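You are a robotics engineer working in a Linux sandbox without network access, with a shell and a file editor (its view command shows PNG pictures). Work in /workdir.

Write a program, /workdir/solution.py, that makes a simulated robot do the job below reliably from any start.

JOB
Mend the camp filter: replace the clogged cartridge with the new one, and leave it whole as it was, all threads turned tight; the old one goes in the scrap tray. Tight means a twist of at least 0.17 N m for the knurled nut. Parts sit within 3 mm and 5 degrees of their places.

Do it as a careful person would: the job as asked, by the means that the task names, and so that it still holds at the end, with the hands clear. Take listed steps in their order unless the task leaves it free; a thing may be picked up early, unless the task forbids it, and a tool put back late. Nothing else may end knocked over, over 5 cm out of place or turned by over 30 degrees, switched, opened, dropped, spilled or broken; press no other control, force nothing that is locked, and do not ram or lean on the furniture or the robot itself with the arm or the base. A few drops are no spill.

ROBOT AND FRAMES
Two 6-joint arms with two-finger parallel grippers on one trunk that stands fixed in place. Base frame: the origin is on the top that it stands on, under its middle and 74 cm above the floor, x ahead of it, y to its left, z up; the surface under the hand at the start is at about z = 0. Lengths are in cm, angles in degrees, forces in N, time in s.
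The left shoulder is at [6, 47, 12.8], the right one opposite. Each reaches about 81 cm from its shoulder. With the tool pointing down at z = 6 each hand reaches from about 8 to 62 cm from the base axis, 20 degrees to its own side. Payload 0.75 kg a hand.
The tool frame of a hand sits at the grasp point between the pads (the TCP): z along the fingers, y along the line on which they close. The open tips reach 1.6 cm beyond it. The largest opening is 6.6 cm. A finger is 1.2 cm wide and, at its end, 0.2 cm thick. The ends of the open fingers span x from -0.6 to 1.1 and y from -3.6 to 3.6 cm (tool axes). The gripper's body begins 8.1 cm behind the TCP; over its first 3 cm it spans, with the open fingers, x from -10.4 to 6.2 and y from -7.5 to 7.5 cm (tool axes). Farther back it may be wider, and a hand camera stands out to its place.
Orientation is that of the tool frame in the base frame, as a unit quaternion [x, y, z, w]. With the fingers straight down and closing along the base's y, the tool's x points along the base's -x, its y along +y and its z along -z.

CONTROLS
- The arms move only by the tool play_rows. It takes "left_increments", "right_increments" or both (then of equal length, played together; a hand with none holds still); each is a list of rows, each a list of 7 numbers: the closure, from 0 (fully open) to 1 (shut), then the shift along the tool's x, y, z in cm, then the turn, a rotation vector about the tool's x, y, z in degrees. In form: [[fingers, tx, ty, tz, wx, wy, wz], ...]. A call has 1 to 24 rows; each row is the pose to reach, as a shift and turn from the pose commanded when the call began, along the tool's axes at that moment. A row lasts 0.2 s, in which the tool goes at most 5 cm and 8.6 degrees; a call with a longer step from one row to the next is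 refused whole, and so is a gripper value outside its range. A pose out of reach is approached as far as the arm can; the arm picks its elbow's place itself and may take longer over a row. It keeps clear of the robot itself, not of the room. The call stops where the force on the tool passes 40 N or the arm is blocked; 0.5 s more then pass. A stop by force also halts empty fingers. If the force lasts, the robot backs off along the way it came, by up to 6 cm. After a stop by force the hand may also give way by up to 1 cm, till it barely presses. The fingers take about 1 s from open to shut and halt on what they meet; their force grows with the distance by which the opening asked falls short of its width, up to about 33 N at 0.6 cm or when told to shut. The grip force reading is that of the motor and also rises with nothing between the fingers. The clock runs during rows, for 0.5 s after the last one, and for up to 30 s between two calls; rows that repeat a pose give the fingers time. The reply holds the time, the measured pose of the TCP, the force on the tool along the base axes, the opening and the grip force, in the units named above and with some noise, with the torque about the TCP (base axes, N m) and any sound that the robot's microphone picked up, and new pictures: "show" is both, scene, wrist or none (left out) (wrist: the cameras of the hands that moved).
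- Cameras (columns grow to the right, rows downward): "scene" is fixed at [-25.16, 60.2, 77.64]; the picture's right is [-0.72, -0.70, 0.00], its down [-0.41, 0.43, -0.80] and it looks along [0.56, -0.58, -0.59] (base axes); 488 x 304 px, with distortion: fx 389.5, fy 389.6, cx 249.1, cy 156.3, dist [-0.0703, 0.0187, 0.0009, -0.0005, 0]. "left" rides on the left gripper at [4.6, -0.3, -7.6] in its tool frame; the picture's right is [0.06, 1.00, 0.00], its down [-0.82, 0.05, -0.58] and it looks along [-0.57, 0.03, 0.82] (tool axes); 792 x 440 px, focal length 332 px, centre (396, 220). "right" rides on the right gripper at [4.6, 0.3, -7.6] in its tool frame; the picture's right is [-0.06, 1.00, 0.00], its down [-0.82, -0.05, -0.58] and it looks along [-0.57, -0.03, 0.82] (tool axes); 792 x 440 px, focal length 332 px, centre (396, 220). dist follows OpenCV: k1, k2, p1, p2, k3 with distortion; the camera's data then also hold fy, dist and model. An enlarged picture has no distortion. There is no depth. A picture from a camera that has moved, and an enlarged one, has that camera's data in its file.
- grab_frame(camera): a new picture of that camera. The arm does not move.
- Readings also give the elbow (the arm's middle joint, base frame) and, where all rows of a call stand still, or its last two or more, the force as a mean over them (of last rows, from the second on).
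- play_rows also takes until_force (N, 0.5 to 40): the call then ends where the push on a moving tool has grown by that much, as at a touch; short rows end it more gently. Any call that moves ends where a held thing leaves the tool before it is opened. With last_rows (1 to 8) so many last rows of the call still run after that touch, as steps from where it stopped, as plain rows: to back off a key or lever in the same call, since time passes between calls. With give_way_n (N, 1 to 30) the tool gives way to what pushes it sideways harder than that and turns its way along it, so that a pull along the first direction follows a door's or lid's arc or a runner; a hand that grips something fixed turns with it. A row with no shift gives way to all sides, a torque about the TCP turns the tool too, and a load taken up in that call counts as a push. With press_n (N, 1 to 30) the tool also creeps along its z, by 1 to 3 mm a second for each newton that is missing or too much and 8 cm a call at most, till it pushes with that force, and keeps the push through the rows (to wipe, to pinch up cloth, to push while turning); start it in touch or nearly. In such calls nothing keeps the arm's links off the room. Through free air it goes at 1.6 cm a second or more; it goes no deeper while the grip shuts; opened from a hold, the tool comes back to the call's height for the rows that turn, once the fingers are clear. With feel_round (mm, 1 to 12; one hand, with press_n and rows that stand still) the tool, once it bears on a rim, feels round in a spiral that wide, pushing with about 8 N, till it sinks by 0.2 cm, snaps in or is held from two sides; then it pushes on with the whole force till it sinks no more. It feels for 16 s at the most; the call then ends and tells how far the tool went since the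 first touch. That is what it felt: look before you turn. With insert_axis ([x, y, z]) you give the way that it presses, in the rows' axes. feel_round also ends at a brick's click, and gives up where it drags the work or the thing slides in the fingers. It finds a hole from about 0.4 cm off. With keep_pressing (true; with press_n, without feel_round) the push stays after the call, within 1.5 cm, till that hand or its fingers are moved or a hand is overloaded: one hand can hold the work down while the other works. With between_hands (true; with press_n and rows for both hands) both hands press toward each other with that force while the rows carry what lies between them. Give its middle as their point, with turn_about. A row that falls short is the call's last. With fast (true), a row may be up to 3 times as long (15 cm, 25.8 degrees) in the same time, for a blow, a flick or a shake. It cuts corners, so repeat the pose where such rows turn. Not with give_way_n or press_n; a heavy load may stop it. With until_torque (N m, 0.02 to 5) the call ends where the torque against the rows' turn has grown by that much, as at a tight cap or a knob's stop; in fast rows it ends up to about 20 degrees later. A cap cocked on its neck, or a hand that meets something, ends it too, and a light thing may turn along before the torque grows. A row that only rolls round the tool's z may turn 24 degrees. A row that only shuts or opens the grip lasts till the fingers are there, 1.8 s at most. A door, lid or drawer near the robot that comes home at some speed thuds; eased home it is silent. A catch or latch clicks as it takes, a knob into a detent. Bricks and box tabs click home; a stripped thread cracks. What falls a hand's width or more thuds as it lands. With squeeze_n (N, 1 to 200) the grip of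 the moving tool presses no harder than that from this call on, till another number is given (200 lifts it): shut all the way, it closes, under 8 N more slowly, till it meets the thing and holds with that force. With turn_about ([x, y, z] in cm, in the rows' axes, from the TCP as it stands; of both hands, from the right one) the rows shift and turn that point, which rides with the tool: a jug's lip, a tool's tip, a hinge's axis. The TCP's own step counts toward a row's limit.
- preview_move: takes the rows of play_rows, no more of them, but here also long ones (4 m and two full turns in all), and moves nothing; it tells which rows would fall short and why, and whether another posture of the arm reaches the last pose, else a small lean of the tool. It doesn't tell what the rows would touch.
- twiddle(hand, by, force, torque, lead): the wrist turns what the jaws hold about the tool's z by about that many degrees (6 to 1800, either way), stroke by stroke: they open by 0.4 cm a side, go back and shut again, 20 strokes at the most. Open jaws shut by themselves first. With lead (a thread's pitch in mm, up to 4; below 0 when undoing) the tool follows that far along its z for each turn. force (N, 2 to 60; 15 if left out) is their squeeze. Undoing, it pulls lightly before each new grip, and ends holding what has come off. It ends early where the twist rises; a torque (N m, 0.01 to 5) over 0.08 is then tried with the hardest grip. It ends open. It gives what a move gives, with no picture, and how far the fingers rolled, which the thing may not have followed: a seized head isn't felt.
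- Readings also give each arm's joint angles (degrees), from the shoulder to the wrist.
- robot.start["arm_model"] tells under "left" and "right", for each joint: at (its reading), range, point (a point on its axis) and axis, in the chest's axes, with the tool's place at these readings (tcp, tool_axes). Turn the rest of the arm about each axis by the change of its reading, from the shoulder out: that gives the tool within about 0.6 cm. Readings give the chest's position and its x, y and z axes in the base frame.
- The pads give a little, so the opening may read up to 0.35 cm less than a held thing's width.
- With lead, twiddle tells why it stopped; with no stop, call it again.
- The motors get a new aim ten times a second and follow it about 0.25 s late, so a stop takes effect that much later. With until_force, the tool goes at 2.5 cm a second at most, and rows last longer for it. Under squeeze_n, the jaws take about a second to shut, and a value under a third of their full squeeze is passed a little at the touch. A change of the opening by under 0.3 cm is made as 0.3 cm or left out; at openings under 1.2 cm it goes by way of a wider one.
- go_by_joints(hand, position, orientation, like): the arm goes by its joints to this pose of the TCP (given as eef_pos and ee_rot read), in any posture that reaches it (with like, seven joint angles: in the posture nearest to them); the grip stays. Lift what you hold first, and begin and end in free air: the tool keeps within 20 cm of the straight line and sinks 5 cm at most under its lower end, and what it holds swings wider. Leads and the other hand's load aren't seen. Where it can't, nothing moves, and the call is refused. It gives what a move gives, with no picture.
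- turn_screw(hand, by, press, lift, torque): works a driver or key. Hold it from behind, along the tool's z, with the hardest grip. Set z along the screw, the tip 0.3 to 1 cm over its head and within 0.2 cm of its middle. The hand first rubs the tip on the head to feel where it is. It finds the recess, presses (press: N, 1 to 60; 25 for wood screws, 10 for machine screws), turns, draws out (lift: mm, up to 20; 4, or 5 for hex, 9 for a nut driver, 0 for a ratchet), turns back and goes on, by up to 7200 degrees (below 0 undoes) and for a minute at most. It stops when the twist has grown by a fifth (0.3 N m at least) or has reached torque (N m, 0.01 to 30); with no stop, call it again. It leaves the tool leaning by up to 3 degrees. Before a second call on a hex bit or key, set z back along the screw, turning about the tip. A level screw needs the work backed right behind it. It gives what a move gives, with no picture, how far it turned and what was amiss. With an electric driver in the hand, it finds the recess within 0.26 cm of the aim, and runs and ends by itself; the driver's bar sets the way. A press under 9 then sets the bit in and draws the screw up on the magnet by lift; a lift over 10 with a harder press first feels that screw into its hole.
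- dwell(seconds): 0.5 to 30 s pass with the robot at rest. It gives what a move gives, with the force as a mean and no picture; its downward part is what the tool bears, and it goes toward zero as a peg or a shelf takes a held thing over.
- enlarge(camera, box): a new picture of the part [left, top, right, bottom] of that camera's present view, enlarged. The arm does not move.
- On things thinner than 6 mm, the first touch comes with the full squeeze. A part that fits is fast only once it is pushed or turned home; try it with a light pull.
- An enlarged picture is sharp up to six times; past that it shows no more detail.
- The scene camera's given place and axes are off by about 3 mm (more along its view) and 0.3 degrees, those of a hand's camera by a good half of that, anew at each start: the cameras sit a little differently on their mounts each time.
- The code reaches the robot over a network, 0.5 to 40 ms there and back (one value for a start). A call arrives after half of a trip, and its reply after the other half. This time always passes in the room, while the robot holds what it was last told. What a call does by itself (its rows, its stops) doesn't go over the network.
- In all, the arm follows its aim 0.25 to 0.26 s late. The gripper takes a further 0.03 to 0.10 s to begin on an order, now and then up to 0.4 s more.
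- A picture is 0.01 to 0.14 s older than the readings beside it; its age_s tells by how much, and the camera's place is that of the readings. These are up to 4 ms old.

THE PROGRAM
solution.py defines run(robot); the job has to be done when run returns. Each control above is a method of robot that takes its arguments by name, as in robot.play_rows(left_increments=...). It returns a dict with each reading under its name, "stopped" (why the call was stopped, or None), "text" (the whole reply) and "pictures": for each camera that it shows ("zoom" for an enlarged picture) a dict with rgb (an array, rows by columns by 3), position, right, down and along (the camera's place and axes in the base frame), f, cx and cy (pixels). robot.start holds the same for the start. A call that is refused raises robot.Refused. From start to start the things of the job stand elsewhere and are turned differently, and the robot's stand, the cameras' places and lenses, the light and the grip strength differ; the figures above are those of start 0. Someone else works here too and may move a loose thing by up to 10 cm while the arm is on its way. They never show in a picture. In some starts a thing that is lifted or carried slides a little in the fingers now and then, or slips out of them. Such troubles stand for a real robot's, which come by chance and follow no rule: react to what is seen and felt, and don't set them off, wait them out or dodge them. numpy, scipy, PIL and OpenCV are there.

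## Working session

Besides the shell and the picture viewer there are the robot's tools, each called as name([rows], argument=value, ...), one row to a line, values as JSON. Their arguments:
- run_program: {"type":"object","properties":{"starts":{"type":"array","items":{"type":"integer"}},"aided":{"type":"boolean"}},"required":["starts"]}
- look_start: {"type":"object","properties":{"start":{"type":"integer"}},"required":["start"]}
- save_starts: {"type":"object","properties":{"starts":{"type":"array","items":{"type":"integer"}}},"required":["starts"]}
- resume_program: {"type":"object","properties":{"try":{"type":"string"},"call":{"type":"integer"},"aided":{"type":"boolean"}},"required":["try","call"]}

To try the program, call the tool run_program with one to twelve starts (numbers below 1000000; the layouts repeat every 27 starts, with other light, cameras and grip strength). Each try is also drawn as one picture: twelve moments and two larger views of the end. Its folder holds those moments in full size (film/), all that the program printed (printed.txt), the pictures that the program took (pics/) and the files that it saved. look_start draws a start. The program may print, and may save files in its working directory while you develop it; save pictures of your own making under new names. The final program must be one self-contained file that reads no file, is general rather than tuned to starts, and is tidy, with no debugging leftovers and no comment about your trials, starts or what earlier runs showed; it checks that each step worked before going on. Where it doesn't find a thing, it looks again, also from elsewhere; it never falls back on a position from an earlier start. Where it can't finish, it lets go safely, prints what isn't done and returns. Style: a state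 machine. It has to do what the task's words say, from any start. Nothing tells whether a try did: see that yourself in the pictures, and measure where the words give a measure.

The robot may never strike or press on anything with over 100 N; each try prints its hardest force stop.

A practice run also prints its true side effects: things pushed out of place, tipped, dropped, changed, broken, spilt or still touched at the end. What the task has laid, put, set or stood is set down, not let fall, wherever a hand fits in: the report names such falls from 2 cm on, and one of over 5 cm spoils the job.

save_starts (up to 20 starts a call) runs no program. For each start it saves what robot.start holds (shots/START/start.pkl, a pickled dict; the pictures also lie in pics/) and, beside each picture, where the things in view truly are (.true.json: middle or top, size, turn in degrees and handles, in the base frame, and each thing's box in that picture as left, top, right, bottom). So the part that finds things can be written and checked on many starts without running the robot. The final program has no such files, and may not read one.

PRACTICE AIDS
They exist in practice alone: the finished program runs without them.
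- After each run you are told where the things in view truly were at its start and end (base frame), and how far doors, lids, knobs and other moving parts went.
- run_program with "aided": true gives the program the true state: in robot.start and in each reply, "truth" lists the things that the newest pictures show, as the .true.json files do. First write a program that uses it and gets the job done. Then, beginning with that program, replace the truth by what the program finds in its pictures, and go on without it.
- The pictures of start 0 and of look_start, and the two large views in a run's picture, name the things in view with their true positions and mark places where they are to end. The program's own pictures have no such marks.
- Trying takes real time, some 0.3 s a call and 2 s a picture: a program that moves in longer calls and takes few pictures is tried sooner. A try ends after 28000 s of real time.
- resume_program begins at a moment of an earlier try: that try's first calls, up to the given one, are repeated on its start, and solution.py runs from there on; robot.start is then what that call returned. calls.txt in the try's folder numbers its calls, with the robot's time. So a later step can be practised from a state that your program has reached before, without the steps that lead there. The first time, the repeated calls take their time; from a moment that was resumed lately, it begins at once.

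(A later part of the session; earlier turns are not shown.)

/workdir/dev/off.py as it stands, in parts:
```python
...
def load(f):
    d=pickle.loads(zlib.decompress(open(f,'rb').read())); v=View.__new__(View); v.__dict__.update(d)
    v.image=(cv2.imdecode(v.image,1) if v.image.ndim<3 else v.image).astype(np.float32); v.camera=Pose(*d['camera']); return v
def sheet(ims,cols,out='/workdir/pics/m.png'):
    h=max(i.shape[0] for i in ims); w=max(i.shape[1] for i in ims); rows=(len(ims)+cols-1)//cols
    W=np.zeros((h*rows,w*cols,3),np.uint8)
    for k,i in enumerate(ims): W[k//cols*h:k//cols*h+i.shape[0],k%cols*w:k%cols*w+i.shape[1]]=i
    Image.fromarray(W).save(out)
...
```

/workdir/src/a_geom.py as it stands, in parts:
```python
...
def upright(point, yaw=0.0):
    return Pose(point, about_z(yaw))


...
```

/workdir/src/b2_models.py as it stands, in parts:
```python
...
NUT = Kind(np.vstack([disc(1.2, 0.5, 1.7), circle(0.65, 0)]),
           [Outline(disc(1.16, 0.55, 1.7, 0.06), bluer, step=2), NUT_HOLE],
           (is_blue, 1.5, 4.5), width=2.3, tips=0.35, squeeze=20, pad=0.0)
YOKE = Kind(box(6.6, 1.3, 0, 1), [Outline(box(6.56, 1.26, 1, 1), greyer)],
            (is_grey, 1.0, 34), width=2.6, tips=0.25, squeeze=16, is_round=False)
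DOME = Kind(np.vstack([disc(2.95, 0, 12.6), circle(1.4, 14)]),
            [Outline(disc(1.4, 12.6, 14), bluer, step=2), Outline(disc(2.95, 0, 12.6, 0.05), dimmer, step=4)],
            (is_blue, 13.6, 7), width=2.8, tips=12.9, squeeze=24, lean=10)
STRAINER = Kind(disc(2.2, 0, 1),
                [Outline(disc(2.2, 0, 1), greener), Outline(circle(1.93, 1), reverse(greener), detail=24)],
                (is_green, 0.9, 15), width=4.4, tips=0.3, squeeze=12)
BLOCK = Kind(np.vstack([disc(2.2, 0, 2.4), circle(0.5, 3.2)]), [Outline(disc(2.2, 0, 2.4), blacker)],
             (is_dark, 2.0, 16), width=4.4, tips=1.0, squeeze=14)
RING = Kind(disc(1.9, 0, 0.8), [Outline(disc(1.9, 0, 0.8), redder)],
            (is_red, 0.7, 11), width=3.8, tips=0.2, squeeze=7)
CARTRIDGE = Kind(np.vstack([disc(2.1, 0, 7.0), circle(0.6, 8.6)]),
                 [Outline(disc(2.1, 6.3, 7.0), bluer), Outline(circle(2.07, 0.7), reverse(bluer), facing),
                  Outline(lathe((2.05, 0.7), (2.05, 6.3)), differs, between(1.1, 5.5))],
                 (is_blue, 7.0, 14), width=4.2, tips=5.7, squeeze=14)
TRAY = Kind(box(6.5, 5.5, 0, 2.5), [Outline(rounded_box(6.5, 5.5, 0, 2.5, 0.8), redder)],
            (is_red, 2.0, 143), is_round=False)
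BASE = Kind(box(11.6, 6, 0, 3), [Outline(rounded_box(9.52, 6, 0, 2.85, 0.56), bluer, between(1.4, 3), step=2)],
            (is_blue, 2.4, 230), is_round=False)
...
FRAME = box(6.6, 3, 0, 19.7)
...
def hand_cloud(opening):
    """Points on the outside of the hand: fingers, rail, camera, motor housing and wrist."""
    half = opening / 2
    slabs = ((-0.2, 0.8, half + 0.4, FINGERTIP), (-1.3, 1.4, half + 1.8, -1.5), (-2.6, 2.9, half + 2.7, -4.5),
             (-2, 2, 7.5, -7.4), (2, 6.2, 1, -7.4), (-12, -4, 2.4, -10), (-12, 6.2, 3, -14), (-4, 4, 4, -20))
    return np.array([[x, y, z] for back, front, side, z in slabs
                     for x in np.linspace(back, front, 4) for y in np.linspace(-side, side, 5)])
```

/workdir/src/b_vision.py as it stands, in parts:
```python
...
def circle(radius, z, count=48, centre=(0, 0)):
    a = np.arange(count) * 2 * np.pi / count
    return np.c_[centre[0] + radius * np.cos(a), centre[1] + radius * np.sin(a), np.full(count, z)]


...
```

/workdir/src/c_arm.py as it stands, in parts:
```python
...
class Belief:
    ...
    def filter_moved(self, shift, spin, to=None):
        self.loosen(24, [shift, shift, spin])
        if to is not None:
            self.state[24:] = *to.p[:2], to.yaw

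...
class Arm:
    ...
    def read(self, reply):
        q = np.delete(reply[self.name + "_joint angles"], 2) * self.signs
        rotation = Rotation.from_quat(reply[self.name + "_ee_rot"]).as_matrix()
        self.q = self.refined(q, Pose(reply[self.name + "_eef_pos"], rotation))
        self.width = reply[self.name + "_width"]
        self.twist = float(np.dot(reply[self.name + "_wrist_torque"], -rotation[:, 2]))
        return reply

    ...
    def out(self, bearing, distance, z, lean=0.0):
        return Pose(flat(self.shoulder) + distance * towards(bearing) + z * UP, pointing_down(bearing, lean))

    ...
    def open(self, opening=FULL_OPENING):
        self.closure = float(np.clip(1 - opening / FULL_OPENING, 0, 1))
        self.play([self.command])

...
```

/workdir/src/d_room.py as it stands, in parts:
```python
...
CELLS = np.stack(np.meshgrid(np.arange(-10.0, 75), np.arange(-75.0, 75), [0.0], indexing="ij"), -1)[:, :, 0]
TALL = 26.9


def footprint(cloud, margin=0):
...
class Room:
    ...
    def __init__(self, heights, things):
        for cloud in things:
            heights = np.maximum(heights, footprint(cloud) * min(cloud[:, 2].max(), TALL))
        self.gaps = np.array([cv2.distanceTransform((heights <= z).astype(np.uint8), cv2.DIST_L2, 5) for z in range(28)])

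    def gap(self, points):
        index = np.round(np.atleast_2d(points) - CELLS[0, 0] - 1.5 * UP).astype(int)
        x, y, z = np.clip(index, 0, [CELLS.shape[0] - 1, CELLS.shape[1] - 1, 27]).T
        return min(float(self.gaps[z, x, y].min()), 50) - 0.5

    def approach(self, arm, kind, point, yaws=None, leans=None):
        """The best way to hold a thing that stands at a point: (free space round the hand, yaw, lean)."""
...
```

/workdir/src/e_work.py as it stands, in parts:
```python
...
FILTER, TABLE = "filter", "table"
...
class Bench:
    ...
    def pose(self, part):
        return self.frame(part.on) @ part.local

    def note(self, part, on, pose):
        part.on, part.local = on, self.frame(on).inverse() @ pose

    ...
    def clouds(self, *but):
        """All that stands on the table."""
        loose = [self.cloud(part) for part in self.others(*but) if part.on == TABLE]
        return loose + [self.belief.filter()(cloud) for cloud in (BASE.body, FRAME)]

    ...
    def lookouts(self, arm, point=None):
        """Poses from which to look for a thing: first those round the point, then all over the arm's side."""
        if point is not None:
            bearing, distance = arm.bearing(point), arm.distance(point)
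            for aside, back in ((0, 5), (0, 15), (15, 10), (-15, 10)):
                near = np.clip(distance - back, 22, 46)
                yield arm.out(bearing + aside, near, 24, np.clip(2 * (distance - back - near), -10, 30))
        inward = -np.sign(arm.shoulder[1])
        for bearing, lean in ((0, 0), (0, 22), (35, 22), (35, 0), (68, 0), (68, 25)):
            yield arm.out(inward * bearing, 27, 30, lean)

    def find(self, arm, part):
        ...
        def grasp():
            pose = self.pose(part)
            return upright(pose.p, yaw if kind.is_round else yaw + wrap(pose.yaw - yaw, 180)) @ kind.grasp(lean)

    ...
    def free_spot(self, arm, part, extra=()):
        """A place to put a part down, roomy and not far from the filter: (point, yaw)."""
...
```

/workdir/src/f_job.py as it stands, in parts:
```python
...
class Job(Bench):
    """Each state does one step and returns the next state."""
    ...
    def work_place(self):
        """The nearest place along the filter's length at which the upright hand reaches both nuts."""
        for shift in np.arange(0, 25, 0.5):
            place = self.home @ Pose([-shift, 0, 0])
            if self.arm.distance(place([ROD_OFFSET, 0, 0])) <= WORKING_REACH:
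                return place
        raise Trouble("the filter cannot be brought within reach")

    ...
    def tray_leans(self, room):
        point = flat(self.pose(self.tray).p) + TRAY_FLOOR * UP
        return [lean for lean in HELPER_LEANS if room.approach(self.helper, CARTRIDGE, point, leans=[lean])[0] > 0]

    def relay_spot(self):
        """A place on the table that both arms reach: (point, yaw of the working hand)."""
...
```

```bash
hook(Job, 'sees', after=lambda j, r, view, part, *a, **k: log('sees', part.name, r, ms(), part.local.p, 'tilt', LAST[0].pose.axis[:2] * 57.3, true_of(part)))
hook(Job, 'spot', after=lambda j, r, views, part: log('spot', part.name, r, part.local and part.local.p, true_of(part)))
def F(arm): r = SPY[0].last; return 'F %s' % r[arm.name + '_force']
hook(Arm, 'nod', after=lambda a, r, d: log('nod %.2f -> %.2f' % (d, r), 'z %.2f' % a.pose().p[2], F(a)))
hook(Arm, 'shut', after=lambda a, r, s: log('shut', a.width, SPY[0].last[a.name + '_finger_force'], F(a)))
hook(Arm, 'roll', after=lambda a, r, by, *x, **k: a.closure == 1 and log('roll %.0f' % by, 'q6 %.1f lag %.1f twist %.2f' % (a.q[5], a.command[5] - a.q[5], a.twist), a.width, F(a)))
hook(Arm, 'settle', after=lambda a, r, goal, point=(0, 0, 0), after=0: log('settled', a.pose(a.q + after)(point) - goal(point), goal.to(a.pose(a.q + after))[3:], 'short', a.shortfall[:, :3].ravel()))
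KEEP = True
def snapshot(job, state):
    arms = job.arm, job.helper
    for a in arms: a.robot = None
    job.robot = None
    open('s%04d_%s.pk' % (SPY[0].n, state.__name__), 'wb').write(pickle.dumps(({k: v for k, v in job.__dict__.items()}, state.__name__)))
    for a in arms: a.robot = SPY[0]
    job.robot = SPY[0]
class Pk(pickle.Pickler): pass
KINDS = dict(NUT=NUT, YOKE=YOKE, DOME=DOME, STRAINER=STRAINER, BLOCK=BLOCK, RING=RING, CARTRIDGE=CARTRIDGE, TRAY=TRAY)
def dump(job, state):
    class P(pickle.Pickler):
        def persistent_id(s, o):
            if o is SPY[0]: return ('robot', 0)
            if isinstance(o, Kind): return ('kind', next(k for k, v in KINDS.items() if v is o))
            if isinstance(o, type) and o.__name__ in ('Arm', 'Belief', 'Part', 'Pose'): return ('class', o.__name__)
    with open('s%04d_%s.pk' % (SPY[0].n, state.__name__), 'wb') as f: P(f).dump((job.__dict__, state.__name__, SPY[0].n))
def undump(path):
    class U(pickle.Unpickler):
        def persistent_load(s, i): return SPY[0] if i[0] == 'robot' else KINDS[i[1]] if i[0] == 'kind' else globals()[i[1]]
    d, name, n = U(open(path, 'rb')).load(); job = Job.__new__(Job); job.__dict__.update(d); SPY[0].n = n
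    return job, getattr(job, name)
_step = Job.step
def step(job, state):
    dump(job, state); log('== STATE', state.__name__, time.strftime('%H:%M:%S'))
    if state.__name__ == STOP_AT: return None
    return _step(job, state)
Job.step = step
RESUME = None; STOP_AT = None
def run(robot):
    SPY[0] = Spy(robot)
    try:
        if RESUME:
            job, state = undump('/workdir/runs/' + RESUME); JOB[0] = job
            job.run(state)
        else:
            JOB[0] = Job(SPY[0]); JOB[0].run()
    except Exception:
        log(traceback.format_exc()); print(traceback.format_exc()[-600:])
    print('calls', SPY[0].n, 'clock', SPY[0].clock)
E
python3 - <<'E'
s=open('/workdir/dev/dbg2.py').read()
a=s.index('def snapshot'); b=s.index('KINDS =')
s=s[:a]+s[b:]
open('/workdir/dev/dbg2.py','w').write(s)
s=open('/workdir/src/f_job.py').read()
s=s.replace('''    def run(self):
        state = self.survey
''','''    def run(self, state=None):
        state = state or self.survey
''')
open('/workdir/src/f_job.py','w').write(s)
s=open('/workdir/dev/off.py').read()
s=s.replace("v.image=v.image.astype(np.float32);","v.image=(cv2.imdecode(v.image,1) if v.image.ndim<3 else v.image).astype(np.float32);")
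s=s.replace("'/workdir/src/b2_models.py']","'/workdir/src/b2_models.py','/workdir/src/c_arm.py','/workdir/src/d_room.py','/workdir/src/e_work.py','/workdir/src/f_job.py']")
open('/workdir/dev/off.py','w').write(s)
E
cat > dev/mk.sh <<'E'
#!/bin/sh
# usage: mk.sh final | mk.sh "python lines"
cd /workdir; cat src/a_geom.py src/b_vision.py src/b2_models.py src/c_arm.py src/d_room.py src/e_work.py src/f_job.py > solution.py
if [ "$1" != final ]; then cat dev/dbg2.py >> solution.py; printf "%b\n" "$1" >> solution.py; fi
python3 -m py_compile solution.py && python3 -c "import os;os.chdir('/tmp');exec(open('/workdir/solution.py').read())"
E
dev/mk.sh "STOP_AT='make_room'"; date
```

```text
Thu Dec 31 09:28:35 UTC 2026
```

run_program(starts=[0,20,4,14], aided=true)

```text
start 0: the program ran to its end; ended at 50 s after 48 calls; force stops 0; side effects: none; picture: runs/018_start0/film.png
truly, at the start (base frame, cm): new cartridge middle [27.3, -34.5, 4.3], turned -44.0 degrees; carbon block middle [22.0, -10.0, 13.2], turned -90.0 degrees; strainer disc middle [22.0, -10.0, 14.5], turned -90.0 degrees; filter dome middle [22.0, -10.0, 10.0], turned -90.0 degrees; yoke bar middle [22.0, -10.0, 17.5], turned -90.0 degrees; knurled nut middle [22.0, -4.8, 18.8], turned -90.0 degrees; knurled nut middle [22.0, -15.2, 18.8], turned -90.0 degrees; clogged cartridge middle [22.0, -10.0, 8.1], turned -90.0 degrees; scrap top [23.0, 17.0, 0.4], turned -90.0 degrees; filter base middle [22.0, -10.0, 9.4], turned -90.0 degrees; scrap tray middle [23.0, 17.0, 1.3], turned -90.0 degrees
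truly, at the end (base frame, cm): new cartridge middle [27.3, -34.5, 4.3], turned -44.0 degrees; seal ring middle [22.0, -10.0, 11.2], turned -90.0 degrees; carbon block middle [22.0, -10.0, 13.2], turned -90.0 degrees; strainer disc middle [22.0, -10.0, 14.5], turned -90.0 degrees; filter dome middle [22.0, -10.0, 10.0], turned -90.0 degrees; yoke bar middle [22.0, -10.0, 17.5], turned -90.0 degrees; knurled nut middle [22.0, -4.8, 18.8], turned -90.0 degrees; knurled nut middle [22.0, -15.2, 18.8], turned -90.0 degrees; clogged cartridge middle [22.0, -10.0, 8.1], turned -90.0 degrees; scrap top [23.0, 17.0, 0.4], turned -90.0 degrees; scrap tray middle [23.0, 17.0, 1.3], turned -90.0 degrees
calls 48 clock 50.4

start 20: the program ran to its end; ended at 50 s after 48 calls; force stops 0; side effects: none; picture: runs/018_start20/film.png
truly, at the start (base frame, cm): new cartridge middle [48.8, -18.1, 4.3], turned -131.0 degrees; seal ring middle [37.0, 5.0, 11.2], turned -90.0 degrees; carbon block middle [37.0, 5.0, 13.2], turned -90.0 degrees; strainer disc middle [37.0, 5.0, 14.5], turned -90.0 degrees; filter dome middle [37.0, 5.0, 10.0], turned -90.0 degrees; yoke bar middle [37.0, 5.0, 17.5], turned -90.0 degrees; knurled nut middle [37.0, 10.2, 18.8], turned -90.0 degrees; knurled nut middle [37.0, -0.2, 18.8], turned -90.0 degrees; clogged cartridge middle [37.0, 5.0, 8.1], turned -90.0 degrees; scrap top [38.0, 32.0, 0.4], turned -90.0 degrees; filter base middle [37.0, 5.0, 9.4], turned -90.0 degrees; scrap tray middle [38.0, 32.0, 1.3], turned -90.0 degrees; filter leaflet middle [56.7, 28.3, 13.3], turned -95.0 degrees
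truly, at the end (base frame, cm): new cartridge middle [48.8, -18.1, 4.3], turned -131.0 degrees; seal ring middle [37.0, 5.0, 11.2], turned -90.0 degrees; carbon block middle [37.0, 5.0, 13.2], turned -90.0 degrees; strainer disc middle [37.0, 5.0, 14.5], turned -90.0 degrees; filter dome middle [37.0, 5.0, 10.0], turned -90.0 degrees; yoke bar middle [37.0, 5.0, 17.5], turned -90.0 degrees; knurled nut middle [37.0, 10.2, 18.8], turned -90.0 degrees; knurled nut middle [37.0, -0.2, 18.8], turned -90.0 degrees; clogged cartridge middle [37.0, 5.0, 8.1], turned -90.0 degrees; scrap top [38.0, 32.0, 0.4], turned -90.0 degrees; scrap tray middle [38.0, 32.0, 1.3], turned -90.0 degrees; filter leaflet middle [56.7, 28.3, 13.3], turned -95.0 degrees
calls 48 clock 50.1

start 4: the program ran to its end; ended at 50 s after 48 calls; force stops 0; side effects: none; picture: runs/018_start4/film.png
truly, at the start (base frame, cm): new cartridge middle [15.3, -13.3, 4.3], turned -98.0 degrees; carbon block middle [22.0, 5.0, 13.2], turned -90.0 degrees; strainer disc middle [22.0, 5.0, 14.5], turned -90.0 degrees; filter dome middle [22.0, 5.0, 10.0], turned -90.0 degrees; yoke bar middle [22.0, 5.0, 17.5], turned -90.0 degrees; knurled nut middle [22.0, 10.2, 18.8], turned -90.0 degrees; knurled nut middle [22.0, -0.2, 18.8], turned -90.0 degrees; clogged cartridge middle [22.0, 5.0, 8.1], turned -90.0 degrees; scrap top [23.0, 32.0, 0.4], turned -90.0 degrees; filter leaflet middle [48.8, 31.4, 13.3], turned -84.0 degrees; scrap tray middle [23.0, 32.0, 1.3], turned -90.0 degrees; filter base middle [22.0, 5.0, 9.4], turned -90.0 degrees
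truly, at the end (base frame, cm): new cartridge middle [15.3, -13.3, 4.3], turned -98.0 degrees; seal ring middle [22.0, 5.0, 11.2], turned -90.0 degrees; carbon block middle [22.0, 5.0, 13.2], turned -90.0 degrees; strainer disc middle [22.0, 5.0, 14.5], turned -90.0 degrees; filter dome middle [22.0, 5.0, 10.0], turned -90.0 degrees; yoke bar middle [22.0, 5.0, 17.5], turned -90.0 degrees; knurled nut middle [22.0, 10.2, 18.8], turned -90.0 degrees; knurled nut middle [22.0, -0.2, 18.8], turned -90.0 degrees; clogged cartridge middle [22.0, 5.0, 8.1], turned -90.0 degrees; scrap top [23.0, 32.0, 0.4], turned -90.0 degrees; filter leaflet middle [48.8, 31.4, 13.3], turned -84.0 degrees; scrap tray middle [23.0, 32.0, 1.3], turned -90.0 degrees
Traceback (most recent call last):
  File "solution.py", line 1623, in run
    JOB[0] = Job(SPY[0]); JOB[0].run()
                          ~~~~~~~~~~^^
  File "solution.py", line 1505, in run
    state = self.step(state)
  File "solution.py", line 1613, in step
    return _step(job, state)
  File "solution.py", line 1508, in step
    return state()
  File "solution.py", line 1328, in survey
    raise Trouble(f"the {part.name} is nowhere to be seen")
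<run_path>.Trouble: the scrap tray is nowhere to be seen

calls 48 clock 49.6

start 14: the program ran to its end; ended at 49 s after 48 calls; force stops 0; side effects: none; picture: runs/018_start14/film.png
truly, at the start (base frame, cm): new cartridge middle [31.7, -35.2, 4.3], turned 155.0 degrees; carbon block middle [37.0, -15.0, 13.2], turned -90.0 degrees; strainer disc middle [37.0, -15.0, 14.5], turned -90.0 degrees; filter dome middle [37.0, -15.0, 10.0], turned -90.0 degrees; yoke bar middle [37.0, -15.0, 17.5], turned -90.0 degrees; knurled nut middle [37.0, -9.8, 18.8], turned -90.0 degrees; knurled nut middle [37.0, -20.2, 18.8], turned -90.0 degrees; clogged cartridge middle [37.0, -15.0, 8.1], turned -90.0 degrees; scrap top [38.0, 12.0, 0.4], turned -90.0 degrees; filter base middle [37.0, -15.0, 9.4], turned -90.0 degrees
truly, at the end (base frame, cm): new cartridge middle [31.7, -35.2, 4.3], turned 155.0 degrees; seal ring middle [37.0, -15.0, 11.2], turned -90.0 degrees; carbon block middle [37.0, -15.0, 13.2], turned -90.0 degrees; strainer disc middle [37.0, -15.0, 14.5], turned -90.0 degrees; filter dome middle [37.0, -15.0, 10.0], turned -90.0 degrees; yoke bar middle [37.0, -15.0, 17.5], turned -90.0 degrees; knurled nut middle [37.0, -9.8, 18.8], turned -90.0 degrees; knurled nut middle [37.0, -20.2, 18.8], turned -90.0 degrees; clogged cartridge middle [37.0, -15.0, 8.1], turned -90.0 degrees; scrap top [38.0, 12.0, 0.4], turned -90.0 degrees; filter base middle [37.0, -15.0, 9.4], turned -90.0 degrees
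calls 48 clock 48.7
```

```bash
cd /workdir; wc -l src/*; for s in 0 20 4 14; do echo "--- $s"; cut -c1-230 runs/018_start$s/log.txt | grep -v "^ \|Trace"; done
```

```text
  151 src/a_geom.py
  101 src/b2_models.py
  301 src/b_vision.py
  286 src/c_arm.py
   59 src/d_room.py
  388 src/e_work.py
  226 src/f_job.py
 1512 total
--- 0
[0 0s] == STATE survey 09:29:07
[18 16s] calibrate l 
[20 19s]  filter l True 66/0.99 F [22.66 -9.06] 88.6 err [0.66 0.94] -1.4 tilt 0 [ 0.38 -0.38 -0.5  -2.35 -1.31 -0.41  0.21 -0.1  -0.02 -0.04 -0.01 -0.16]
[22 21s]  filter l True 78/0.97 F [ 22.68 -10.41] 88.9 err [ 0.68 -0.41] -1.1 tilt 0 [-0.06  0.22  0.15 -2.36 -3.78 -0.49  0.21 -0.11 -0.02 -0.09 -0.04 -0.19]
[24 24s]  filter l True 124/1.00 F [ 22.95 -10.44] 89.1 err [ 0.95 -0.44] -0.9 tilt 0 [ 0.17  0.41 -0.16 -2.29 -3.68 -0.45  0.2  -0.11 -0.02 -0.09  0.02 -0.2 ]
[26 26s]  filter l True 65/1.00 F [ 22.92 -10.49] 88.9 err [ 0.92 -0.49] -1.1 tilt 0 [ 0.09  0.33  0.03 -2.24 -3.85 -0.26  0.2  -0.11 -0.02 -0.08  0.02 -0.2 ]
[39 39s] calibrate r 
[41 40s]  filter r True 88/0.93 F [ 22.77 -10.47] 88.7 err [ 0.77 -0.47] -1.3 tilt 0 [-0.61 -0.38  0.11  1.34 -1.25  0.03  0.12  0.22  0.07  0.15 -0.   -0.02]
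[43 42s]  filter r True 176/0.99 F [ 22.88 -10.37] 88.9 err [ 0.88 -0.37] -1.1 tilt 0 [-0.72 -0.67  0.67  1.26 -1.88 -0.39  0.12  0.23  0.07  0.19 -0.01 -0.01]
[45 46s]  filter r True 106/0.93 F [ 22.98 -10.43] 89.0 err [ 0.98 -0.43] -1.0 tilt 0 [-1.   -0.64  0.67  1.24 -1.74 -0.82  0.13  0.24  0.08  0.23 -0.11  0.02]
[47 48s]  filter r True 77/0.97 F [ 23.04 -10.3 ] 89.1 err [ 1.04 -0.3 ] -0.9 tilt 0 [-0.99 -0.52  0.52  1.24 -1.85 -0.93  0.13  0.24  0.08  0.23 -0.13  0.02]
[48 50s] spot scrap tray True [24.44 16.73  0.19] true [23.0, 17.0, 1.3] tilt 0 err [ 1.44 -0.27  0.14] yaw err -0.9
[48 50s] spot new cartridge True [ 27.88 -34.9   -0.09] true [27.3, -34.5, 4.3] tilt 0 err [ 0.58 -0.4  -0.09]
[48 50s] == STATE make_room 09:29:50
--- 20
[0 0s] == STATE survey 09:29:06
[18 16s] calibrate l 
[20 18s]  filter l True 89/0.93 F [37.34  4.03] 88.9 err [ 0.34 -0.97] -1.1 tilt 0 [ 0.12 -0.06 -0.06 -0.87 -0.76 -0.03 -0.33  0.03  0.31 -0.19 -0.03  0.05]
[22 20s]  filter l True 111/0.90 F [37.04  4.6 ] 89.9 err [ 0.04 -0.4 ] -0.1 tilt 0 [-0.03  0.2  -0.6  -1.02  0.32 -1.34 -0.33  0.02  0.31 -0.19 -0.05  0.04]
[24 23s]  filter l True 103/0.97 F [36.85  4.19] 89.4 err [-0.15 -0.81] -0.6 tilt 0 [-0.28  0.61 -1.02 -1.01  0.27 -1.13 -0.34  0.03  0.3  -0.17  0.03  0.05]
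[26 25s]  filter l True 101/0.94 F [36.68  4.36] 89.5 err [-0.32 -0.64] -0.5 tilt 0 [-0.36  0.17 -0.38 -1.1   0.14 -1.31 -0.34  0.02  0.3  -0.19  0.05  0.04]
[39 37s] calibrate r 
[41 40s]  filter r True 86/0.97 F [36.93  4.56] 89.9 err [-0.07 -0.44] -0.1 tilt 0 [ 0.56 -0.28  0.   -1.25  0.18 -3.2  -0.25 -0.16  0.25  0.14  0.1  -0.08]
[43 42s]  filter r True 100/0.99 F [37.41  4.91] 90.5 err [ 0.41 -0.09] 0.5 tilt 0 [ 0.21 -0.38  0.69 -1.55 -0.98 -4.38 -0.25 -0.17  0.25  0.09  0.12 -0.1 ]
[45 45s]  filter r True 105/0.90 F [37.32  4.98] 90.4 err [ 0.32 -0.02] 0.4 tilt 0 [ 0.63 -0.14  0.17 -1.71 -0.88 -3.81 -0.26 -0.19  0.23 -0.02  0.23 -0.16]
[47 47s]  filter r True 97/0.95 F [37.09  4.88] 90.1 err [ 0.09 -0.12] 0.1 tilt 0 [ 0.75 -0.32  0.36 -1.59 -0.75 -3.33 -0.26 -0.18  0.24  0.01  0.24 -0.14]
[48 50s] spot scrap tray True [38.13 31.87  0.16] true [38.0, 32.0, 1.3] tilt 0 err [ 0.13 -0.13  0.11] yaw err 0.3
[48 50s] spot new cartridge True [ 49.09 -18.24  -0.18] true [48.8, -18.1, 4.3] tilt 0 err [ 0.29 -0.14 -0.18]
[48 50s] == STATE make_room 09:29:48
--- 4
[0 0s] == STATE survey 09:29:07
[18 16s] calibrate l 
[20 18s]  filter l True 77/0.85 F [21.77  4.45] 91.1 err [-0.23 -0.55] 1.1 tilt 0 [-0.32  0.37  0.48  2.18  1.9   0.32 -0.03 -0.07  0.22 -0.1  -0.05 -0.04]
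[22 20s]  filter l True 131/0.93 F [21.22  5.66] 90.6 err [-0.78  0.66] 0.6 tilt 0 [ 0.45  0.43 -0.2   1.51  4.17  1.62 -0.02 -0.09  0.23 -0.18 -0.1  -0.08]
[24 23s]  filter l True 160/0.98 F [21.18  5.55] 90.5 err [-0.82  0.55] 0.5 tilt 0 [ 0.19  0.42  0.03  1.72  3.94  1.36 -0.01 -0.08  0.22 -0.12 -0.13 -0.06]
[26 25s]  filter l True 95/1.00 F [21.23  5.4 ] 90.5 err [-0.77  0.4 ] 0.5 tilt 0 [ 0.11  0.62 -0.22  1.68  3.89  1.34 -0.01 -0.08  0.23 -0.11 -0.14 -0.06]
[39 37s] calibrate r 
[41 39s]  filter r True 85/0.69 F [21.39  5.49] 90.7 err [-0.61  0.49] 0.7 tilt 0 [-0.35 -0.39 -0.19  4.67 -0.77  0.5   0.13  0.03  0.01  0.03 -0.02  0.02]
[43 41s]  filter r True 173/0.99 F [21.45  5.53] 90.7 err [-0.55  0.53] 0.7 tilt 0 [-0.35 -0.46 -0.09  4.51 -0.86  0.14  0.13  0.02  0.01 -0.01 -0.01 -0.  ]
[45 44s]  filter r True 91/1.00 F [21.46  5.47] 90.7 err [-0.54  0.47] 0.7 tilt 0 [-0.38 -0.51 -0.08  4.4  -0.78  0.1   0.14  0.02  0.02 -0.03 -0.1  -0.01]
[47 46s]  filter r True 76/1.00 F [21.51  5.5 ] 90.8 err [-0.49  0.5 ] 0.8 tilt 0 [-0.4  -0.5  -0.1   4.39 -0.83 -0.03  0.14  0.02  0.02 -0.02 -0.1  -0.  ]
[48 50s] spot scrap tray False None 
<run_path>.Trouble: the scrap tray is nowhere to be seen

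--- 14
[0 0s] == STATE survey 09:29:07
[18 15s] calibrate l 
[20 18s]  filter l True 67/0.88 F [ 37.12 -14.42] 88.7 err [0.12 0.58] -1.3 tilt 0 [-0.49 -0.12 -0.26  2.73 -2.15  0.68  0.16  0.13  0.1  -0.17 -0.04  0.04]
[22 20s]  filter l True 62/0.78 F [ 40.24 -14.71] 93.7 err [3.24 0.29] 3.7 tilt 0 [ 0.7  -0.24  1.16  3.32 -5.08 -2.27  0.17  0.13  0.1  -0.17 -0.06  0.04]
[24 23s]  filter l True 76/0.79 F [ 37.92 -14.71] 91.8 err [0.92 0.29] 1.8 tilt 0 [-0.97 -0.85  1.    2.77 -3.46 -2.05  0.17  0.12  0.1  -0.2  -0.1   0.03]
[26 25s]  filter l True 61/0.90 F [ 37.93 -14.84] 91.5 err [0.93 0.16] 1.5 tilt 0 [-0.97 -0.78  1.16  2.87 -3.7  -1.52  0.17  0.13  0.1  -0.18 -0.12  0.04]
[39 38s] calibrate r 
[41 40s]  filter r True 97/0.92 F [ 37.32 -14.99] 90.9 err [0.32 0.01] 0.9 tilt 0 [-1.13 -0.24  0.45 -0.03  1.   -4.22  0.02 -0.13  0.01  0.05  0.   -0.03]
[43 42s]  filter r True 119/0.96 F [ 36.83 -15.13] 90.4 err [-0.17 -0.13] 0.4 tilt 0 [-0.72 -0.41  0.66  0.2   1.4  -3.26  0.03 -0.13  0.01  0.07 -0.05 -0.02]
[45 44s]  filter r True 183/0.90 F [ 36.76 -15.2 ] 90.3 err [-0.24 -0.2 ] 0.3 tilt 0 [-0.66  0.02  0.06  0.17  1.9  -3.    0.03 -0.14  0.01  0.02 -0.04 -0.04]
[47 46s]  filter r True 137/0.86 F [ 36.62 -15.04] 90.2 err [-0.38 -0.04] 0.2 tilt 0 [-0.33  0.    0.05  0.24  1.89 -2.48  0.02 -0.13  0.01  0.04 -0.03 -0.02]
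[48 49s] spot scrap tray True [37.27 11.74  0.25] 
[48 49s] spot new cartridge True [ 31.26 -35.37  -0.26] true [31.7, -35.2, 4.3] tilt 0 err [-0.44 -0.17 -0.26]
[48 49s] == STATE make_room 09:29:49
```

```bash
cd /workdir; python3 - <<'E'
s=open('src/e_work.py').read()
s=s.replace('''        for bearing, lean in ((0, 0), (0, 22), (35, 22), (35, 0), (68, 0), (68, 25)):
            yield arm.out(inward * bearing, 27, 30, lean)
''','''        for bearing, lean in ((0, -8), (0, 20), (35, 20), (35, -8), (68, -8), (68, 24)):
            yield arm.out(inward * bearing, 23 + 0.2 * lean, 30, lean)
''')
open('src/e_work.py','w').write(s)
E
cat >> dev/off.py <<'E'
KINDS = dict(NUT=NUT, YOKE=YOKE, DOME=DOME, STRAINER=STRAINER, BLOCK=BLOCK, RING=RING, CARTRIDGE=CARTRIDGE, TRAY=TRAY)
def undump(path):
    class U(pickle.Unpickler):
        def persistent_load(s, i): return None if i[0] == 'robot' else KINDS[i[1]] if i[0] == 'kind' else globals()[i[1]]
    d, name, n = U(open(path, 'rb')).load(); job = Job.__new__(Job); job.__dict__.update(d); return job
def chart_image(j,k=5,hands=()):
    H=j.heights; im=np.zeros(H.shape+(3,),np.uint8); im[H==0]=(200,190,160); im[H==.5]=(90,90,90); im[H>1]=(255,255,255)
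    im=cv2.resize(im,None,fx=k,fy=k,interpolation=cv2.INTER_NEAREST)
    def poly(c,col): cv2.polylines(im,[cv2.convexHull(np.round(((c-CELLS[0,0])[:,1::-1]+.5)*k).astype(np.int32))],True,col,1)
    for c in j.clouds(): poly(c,(0,0,255))
    for c in hands: poly(c,(255,0,0))
    return np.ascontiguousarray(im[::-1,::-1])
E
cat > dev/t5.py <<'E'
exec(open('/workdir/dev/off.py').read())
import time
ims=[]
for f in sys.argv[1:]:
    j=undump(f); a=j.arm; t=time.time(); hands=[]
    track=[np.vstack([pose(cloud) for pose in (j.home, j.work_place())]) for cloud in (BASE.body, FRAME)]
    room,point=j.room(j.new,extra=track),j.pose(j.new).p
    mv=room.gap(point) < 6.5 or room.approach(a, CARTRIDGE, point)[0] < 2.5
    if mv: p,y=j.free_spot(a,j.new,track); j.note(j.new,TABLE,upright(p,y))
    j.belief.filter_moved(0,0,to=j.work_place()); msg=''
    try:
        for part in j.nuts+j.stack[::-1]:
            p,y=j.free_spot(a,part); j.note(part,TABLE,upright(p,y))
        p,y=j.relay_spot(); j.note(j.old,TABLE,upright(p,y)); room=j.room(j.old,j.tray)
        g,y2,lean=room.approach(j.helper,CARTRIDGE,p,leans=j.tray_leans(room))
        hands=[(upright(p,y)@CARTRIDGE.grasp())(hand_cloud(5.7)),(upright(p,y2)@CARTRIDGE.grasp(lean))(hand_cloud(5.7))]
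        msg=(p,round(y),round(y2),lean,g,j.room(j.new,j.old).approach(a,CARTRIDGE,j.pose(j.new).p))
    except Trouble as e: msg=e
    print(f.split('/')[1],'moved' if mv else '',j.work_place().p,msg,'%.1fs'%(time.time()-t))
    im=chart_image(j,4,hands); cv2.putText(im,f.split('/')[1],(4,14),0,.5,(255,0,255),1); ims.append(im)
sheet(ims,3)
E
python3 dev/t5.py runs/018*/s*make_room.pk
```

```text
018_start0 moved [ 23.04 -10.3    0.  ] (array([10.,  9.,  0.]), 86, -84, 0, 3.5, (3.5, np.float64(32.0), 0.0)) 0.5s
018_start14  [ 36.62 -15.04   0.  ] (array([10., -1.,  0.]), 125, -45, 0, 3.5, (3.5, np.float64(24.746885278537846), 0.0)) 0.4s
018_start20 moved [ 37.12 -12.62   0.  ] (array([10.,  5.,  0.]), 66, -105, 0, 3.5, (3.5, np.float64(76.0), 0.0)) 0.3s
```

View /workdir/pics/m.png

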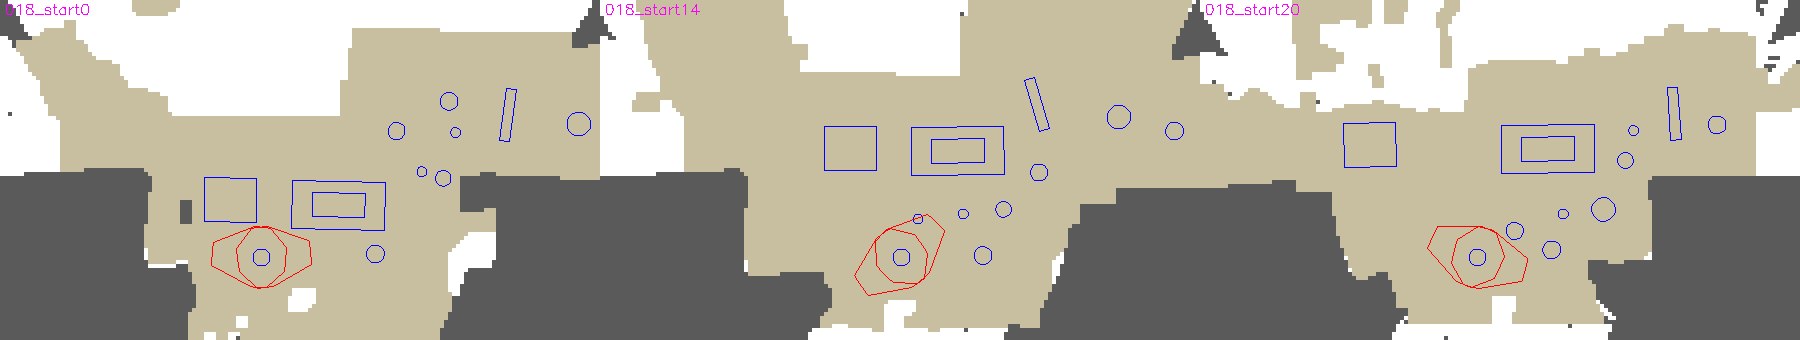

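```bash
cd /workdir; python3 - <<'E'
s=open('src/d_room.py').read()
s=s.replace('''TALL = 26.9
''','''TALL = 26.9
TRUNK = circle(6.5, TALL)
''').replace("        for cloud in things:\n","        for cloud in things + [TRUNK]:\n")
open('src/d_room.py','w').write(s)
E
dev/mk.sh ""
```

```text
(no output)
```

run_program(starts=[0,20,4,14], aided=true)

```text
start 0: the program ran to its end; ended at 472 s after 367 calls; force stops 0; side effects: none; picture: runs/019_start0/film.png
truly, at the start (base frame, cm): new cartridge middle [27.3, -34.5, 4.3], turned -44.0 degrees; carbon block middle [22.0, -10.0, 13.2], turned -90.0 degrees; strainer disc middle [22.0, -10.0, 14.5], turned -90.0 degrees; filter dome middle [22.0, -10.0, 10.0], turned -90.0 degrees; yoke bar middle [22.0, -10.0, 17.5], turned -90.0 degrees; knurled nut middle [22.0, -4.8, 18.8], turned -90.0 degrees; knurled nut middle [22.0, -15.2, 18.8], turned -90.0 degrees; clogged cartridge middle [22.0, -10.0, 8.1], turned -90.0 degrees; scrap top [23.0, 17.0, 0.4], turned -90.0 degrees; filter base middle [22.0, -10.0, 9.4], turned -90.0 degrees; scrap tray middle [23.0, 17.0, 1.3], turned -90.0 degrees
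truly, at the end (base frame, cm): new cartridge middle [27.3, -34.5, 4.3], turned -44.0 degrees; seal ring middle [21.9, -10.1, 11.2], turned -90.0 degrees; carbon block middle [32.8, -58.9, 1.6], turned 167.0 degrees; strainer disc middle [48.2, -37.6, 0.5], turned -137.0 degrees; filter dome middle [47.8, -58.7, 7.0], turned -164.0 degrees; yoke bar middle [35.3, -46.8, 0.5], turned -180.0 degrees; knurled nut middle [38.1, -32.0, 0.9], turned -38.0 degrees; knurled nut middle [39.1, -18.5, 0.9], turned -77.0 degrees; clogged cartridge middle [22.0, -10.1, 8.1], turned -90.0 degrees; scrap top [23.0, 17.0, 0.4], turned -90.0 degrees; filter base middle [22.0, -10.1, 9.4], turned -90.0 degrees; scrap tray middle [23.0, 17.0, 1.3], turned -90.0 degrees; filter leaflet middle [53.5, 10.7, 13.3], turned -88.0 degrees
rt)
                                                 ~~~~~~~~~^^^^^^^^^^^^^^^^
  File "solution.py", line 1571, in g
    try: r = f(self, *a, **k)
             ~^^^^^^^^^^^^^^^
  File "solution.py", line 1086, in take
    self.note(part, arm, self.close_on(arm, part, yaw, lean))
                         ~~~~~~~~~~~~~^^^^^^^^^^^^^^^^^^^^^^
  File "solution.py", line 1571, in g
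    try: r = f(self, *a, **k)
             ~^^^^^^^^^^^^^^^
  File "solution.py", line 1066, in close_on
    raise Trouble(f"the {part.name} is not under the hand")
<run_path>.Trouble: the seal ring is not under the hand

calls 367 clock 472.2

start 20: the program ran to its end; ended at 91 s after 78 calls; force stops 0; side effects: none; picture: runs/019_start20/film.png
truly, at the start (base frame, cm): new cartridge middle [48.8, -18.1, 4.3], turned -131.0 degrees; seal ring middle [37.0, 5.0, 11.2], turned -90.0 degrees; carbon block middle [37.0, 5.0, 13.2], turned -90.0 degrees; strainer disc middle [37.0, 5.0, 14.5], turned -90.0 degrees; filter dome middle [37.0, 5.0, 10.0], turned -90.0 degrees; yoke bar middle [37.0, 5.0, 17.5], turned -90.0 degrees; knurled nut middle [37.0, 10.2, 18.8], turned -90.0 degrees; knurled nut middle [37.0, -0.2, 18.8], turned -90.0 degrees; clogged cartridge middle [37.0, 5.0, 8.1], turned -90.0 degrees; scrap top [38.0, 32.0, 0.4], turned -90.0 degrees; filter base middle [37.0, 5.0, 9.4], turned -90.0 degrees; scrap tray middle [38.0, 32.0, 1.3], turned -90.0 degrees; filter leaflet middle [56.7, 28.3, 13.3], turned -95.0 degrees
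truly, at the end (base frame, cm): new cartridge middle [17.4, -11.8, 4.3], turned 175.0 degrees; seal ring middle [37.0, 5.0, 11.2], turned -90.0 degrees; carbon block middle [37.0, 5.0, 13.2], turned -90.0 degrees; strainer disc middle [37.0, 5.0, 14.5], turned -90.0 degrees; filter dome middle [37.0, 5.0, 10.0], turned -90.0 degrees; yoke bar middle [37.0, 5.0, 17.5], turned -90.0 degrees; knurled nut middle [37.0, 10.2, 18.8], turned -90.0 degrees; knurled nut middle [37.0, -0.2, 18.8], turned -90.0 degrees; clogged cartridge middle [37.0, 5.0, 8.1], turned -90.0 degrees; scrap top [38.0, 32.0, 0.4], turned -90.0 degrees; filter base middle [37.0, 5.0, 9.4], turned -90.0 degrees; filter leaflet middle [56.7, 28.3, 13.3], turned -95.0 degrees; scrap tray middle [38.0, 32.0, 1.3], turned -90.0 degrees
self, *a, **k)
             ~^^^^^^^^^^^^^^^
  File "solution.py", line 1394, in slide
    self.close_on(arm, self.yoke, pose.yaw, leans[0])
    ~~~~~~~~~~~~~^^^^^^^^^^^^^^^^^^^^^^^^^^^^^^^^^^^^
  File "solution.py", line 1571, in g
    try: r = f(self, *a, **k)
             ~^^^^^^^^^^^^^^^
  File "solution.py", line 1064, in close_on
    view = self.look_at_filter(arm) if part.on == FILTER else arm.look()
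           ~~~~~~~~~~~~~~~~~~~^^^^^
  File "solution.py", line 989, in look_at_filter
    raise Trouble("the filter is not where it was")
<run_path>.Trouble: the filter is not where it was

calls 78 clock 90.8

start 4: the program ran to its end; ended at 105 s after 90 calls; force stops 0; side effects: none; picture: runs/019_start4/film.png
truly, at the start (base frame, cm): new cartridge middle [15.3, -13.3, 4.3], turned -98.0 degrees; carbon block middle [22.0, 5.0, 13.2], turned -90.0 degrees; strainer disc middle [22.0, 5.0, 14.5], turned -90.0 degrees; filter dome middle [22.0, 5.0, 10.0], turned -90.0 degrees; yoke bar middle [22.0, 5.0, 17.5], turned -90.0 degrees; knurled nut middle [22.0, 10.2, 18.8], turned -90.0 degrees; knurled nut middle [22.0, -0.2, 18.8], turned -90.0 degrees; clogged cartridge middle [22.0, 5.0, 8.1], turned -90.0 degrees; scrap top [23.0, 32.0, 0.4], turned -90.0 degrees; filter leaflet middle [48.8, 31.4, 13.3], turned -84.0 degrees; scrap tray middle [23.0, 32.0, 1.3], turned -90.0 degrees; filter base middle [22.0, 5.0, 9.4], turned -90.0 degrees
truly, at the end (base frame, cm): new cartridge middle [41.7, -22.0, 4.3], turned -72.0 degrees; seal ring middle [22.9, 4.3, 11.2], turned -94.0 degrees; carbon block middle [22.9, 4.3, 13.2], turned -94.0 degrees; strainer disc middle [22.9, 4.2, 14.5], turned -95.0 degrees; filter dome middle [22.9, 4.3, 10.0], turned -96.0 degrees; yoke bar middle [22.9, 4.3, 17.5], turned -96.0 degrees; knurled nut middle [23.5, 9.5, 18.8], turned -96.0 degrees; knurled nut middle [22.4, -0.9, 18.8], turned -96.0 degrees; clogged cartridge middle [22.9, 4.2, 8.1], turned -94.0 degrees; scrap top [23.0, 32.0, 0.4], turned -90.0 degrees; filter base middle [22.9, 4.3, 9.4], turned -96.0 degrees;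 filter leaflet middle [48.8, 31.4, 13.3], turned -84.0 degrees; scrap tray middle [23.0, 32.0, 1.3], turned -90.0 degrees
  return state()
  File "solution.py", line 1412, in draw_near
    self.slide(self.work_place())
    ~~~~~~~~~~^^^^^^^^^^^^^^^^^^^
  File "solution.py", line 1571, in g
    try: r = f(self, *a, **k)
             ~^^^^^^^^^^^^^^^
  File "solution.py", line 1403, in slide
    self.view_filter()
    ~~~~~~~~~~~~~~~~^^
  File "solution.py", line 1409, in view_filter
    return self.look_at_filter(self.arm)
           ~~~~~~~~~~~~~~~~~~~^^^^^^^^^^
  File "solution.py", line 989, in look_at_filter
    raise Trouble("the filter is not where it was")
<run_path>.Trouble: the filter is not where it was

calls 90 clock 104.7

start 14: the program ran to its end; ended at 441 s after 371 calls; force stops 0; side effects: none; picture: runs/019_start14/film.png
truly, at the start (base frame, cm): new cartridge middle [31.7, -35.2, 4.3], turned 155.0 degrees; carbon block middle [37.0, -15.0, 13.2], turned -90.0 degrees; strainer disc middle [37.0, -15.0, 14.5], turned -90.0 degrees; filter dome middle [37.0, -15.0, 10.0], turned -90.0 degrees; yoke bar middle [37.0, -15.0, 17.5], turned -90.0 degrees; knurled nut middle [37.0, -9.8, 18.8], turned -90.0 degrees; knurled nut middle [37.0, -20.2, 18.8], turned -90.0 degrees; clogged cartridge middle [37.0, -15.0, 8.1], turned -90.0 degrees; scrap top [38.0, 12.0, 0.4], turned -90.0 degrees; filter base middle [37.0, -15.0, 9.4], turned -90.0 degrees
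truly, at the end (base frame, cm): new cartridge middle [31.7, -35.2, 4.3], turned 155.0 degrees; seal ring middle [36.9, -15.0, 11.2], turned -90.0 degrees; carbon block middle [50.4, -46.4, 1.6], turned -149.0 degrees; strainer disc middle [10.6, -21.7, 0.5], turned -69.0 degrees; filter dome middle [37.7, -53.0, 7.0], turned -162.0 degrees; yoke bar middle [48.6, -34.2, 0.5], turned -163.0 degrees; knurled nut middle [19.6, -5.1, 0.9], turned 6.0 degrees; knurled nut middle [21.2, -16.1, 0.9], turned 13.0 degrees; clogged cartridge middle [36.9, -15.0, 8.1], turned -90.0 degrees; scrap top [38.0, 12.0, 0.4], turned -90.0 degrees; filter base middle [36.9, -15.0, 9.4], turned -90.0 degrees; scrap tray middle [38.0, 12.0, 1.3], turned -90.0 degrees; filter leaflet middle [65.3, 4.9, 13.3], turned -92.0 degrees
rt)
                                                 ~~~~~~~~~^^^^^^^^^^^^^^^^
  File "solution.py", line 1571, in g
    try: r = f(self, *a, **k)
             ~^^^^^^^^^^^^^^^
  File "solution.py", line 1086, in take
    self.note(part, arm, self.close_on(arm, part, yaw, lean))
                         ~~~~~~~~~~~~~^^^^^^^^^^^^^^^^^^^^^^
  File "solution.py", line 1571, in g
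    try: r = f(self, *a, **k)
             ~^^^^^^^^^^^^^^^
  File "solution.py", line 1066, in close_on
    raise Trouble(f"the {part.name} is not under the hand")
<run_path>.Trouble: the seal ring is not under the hand

calls 371 clock 441.2
```

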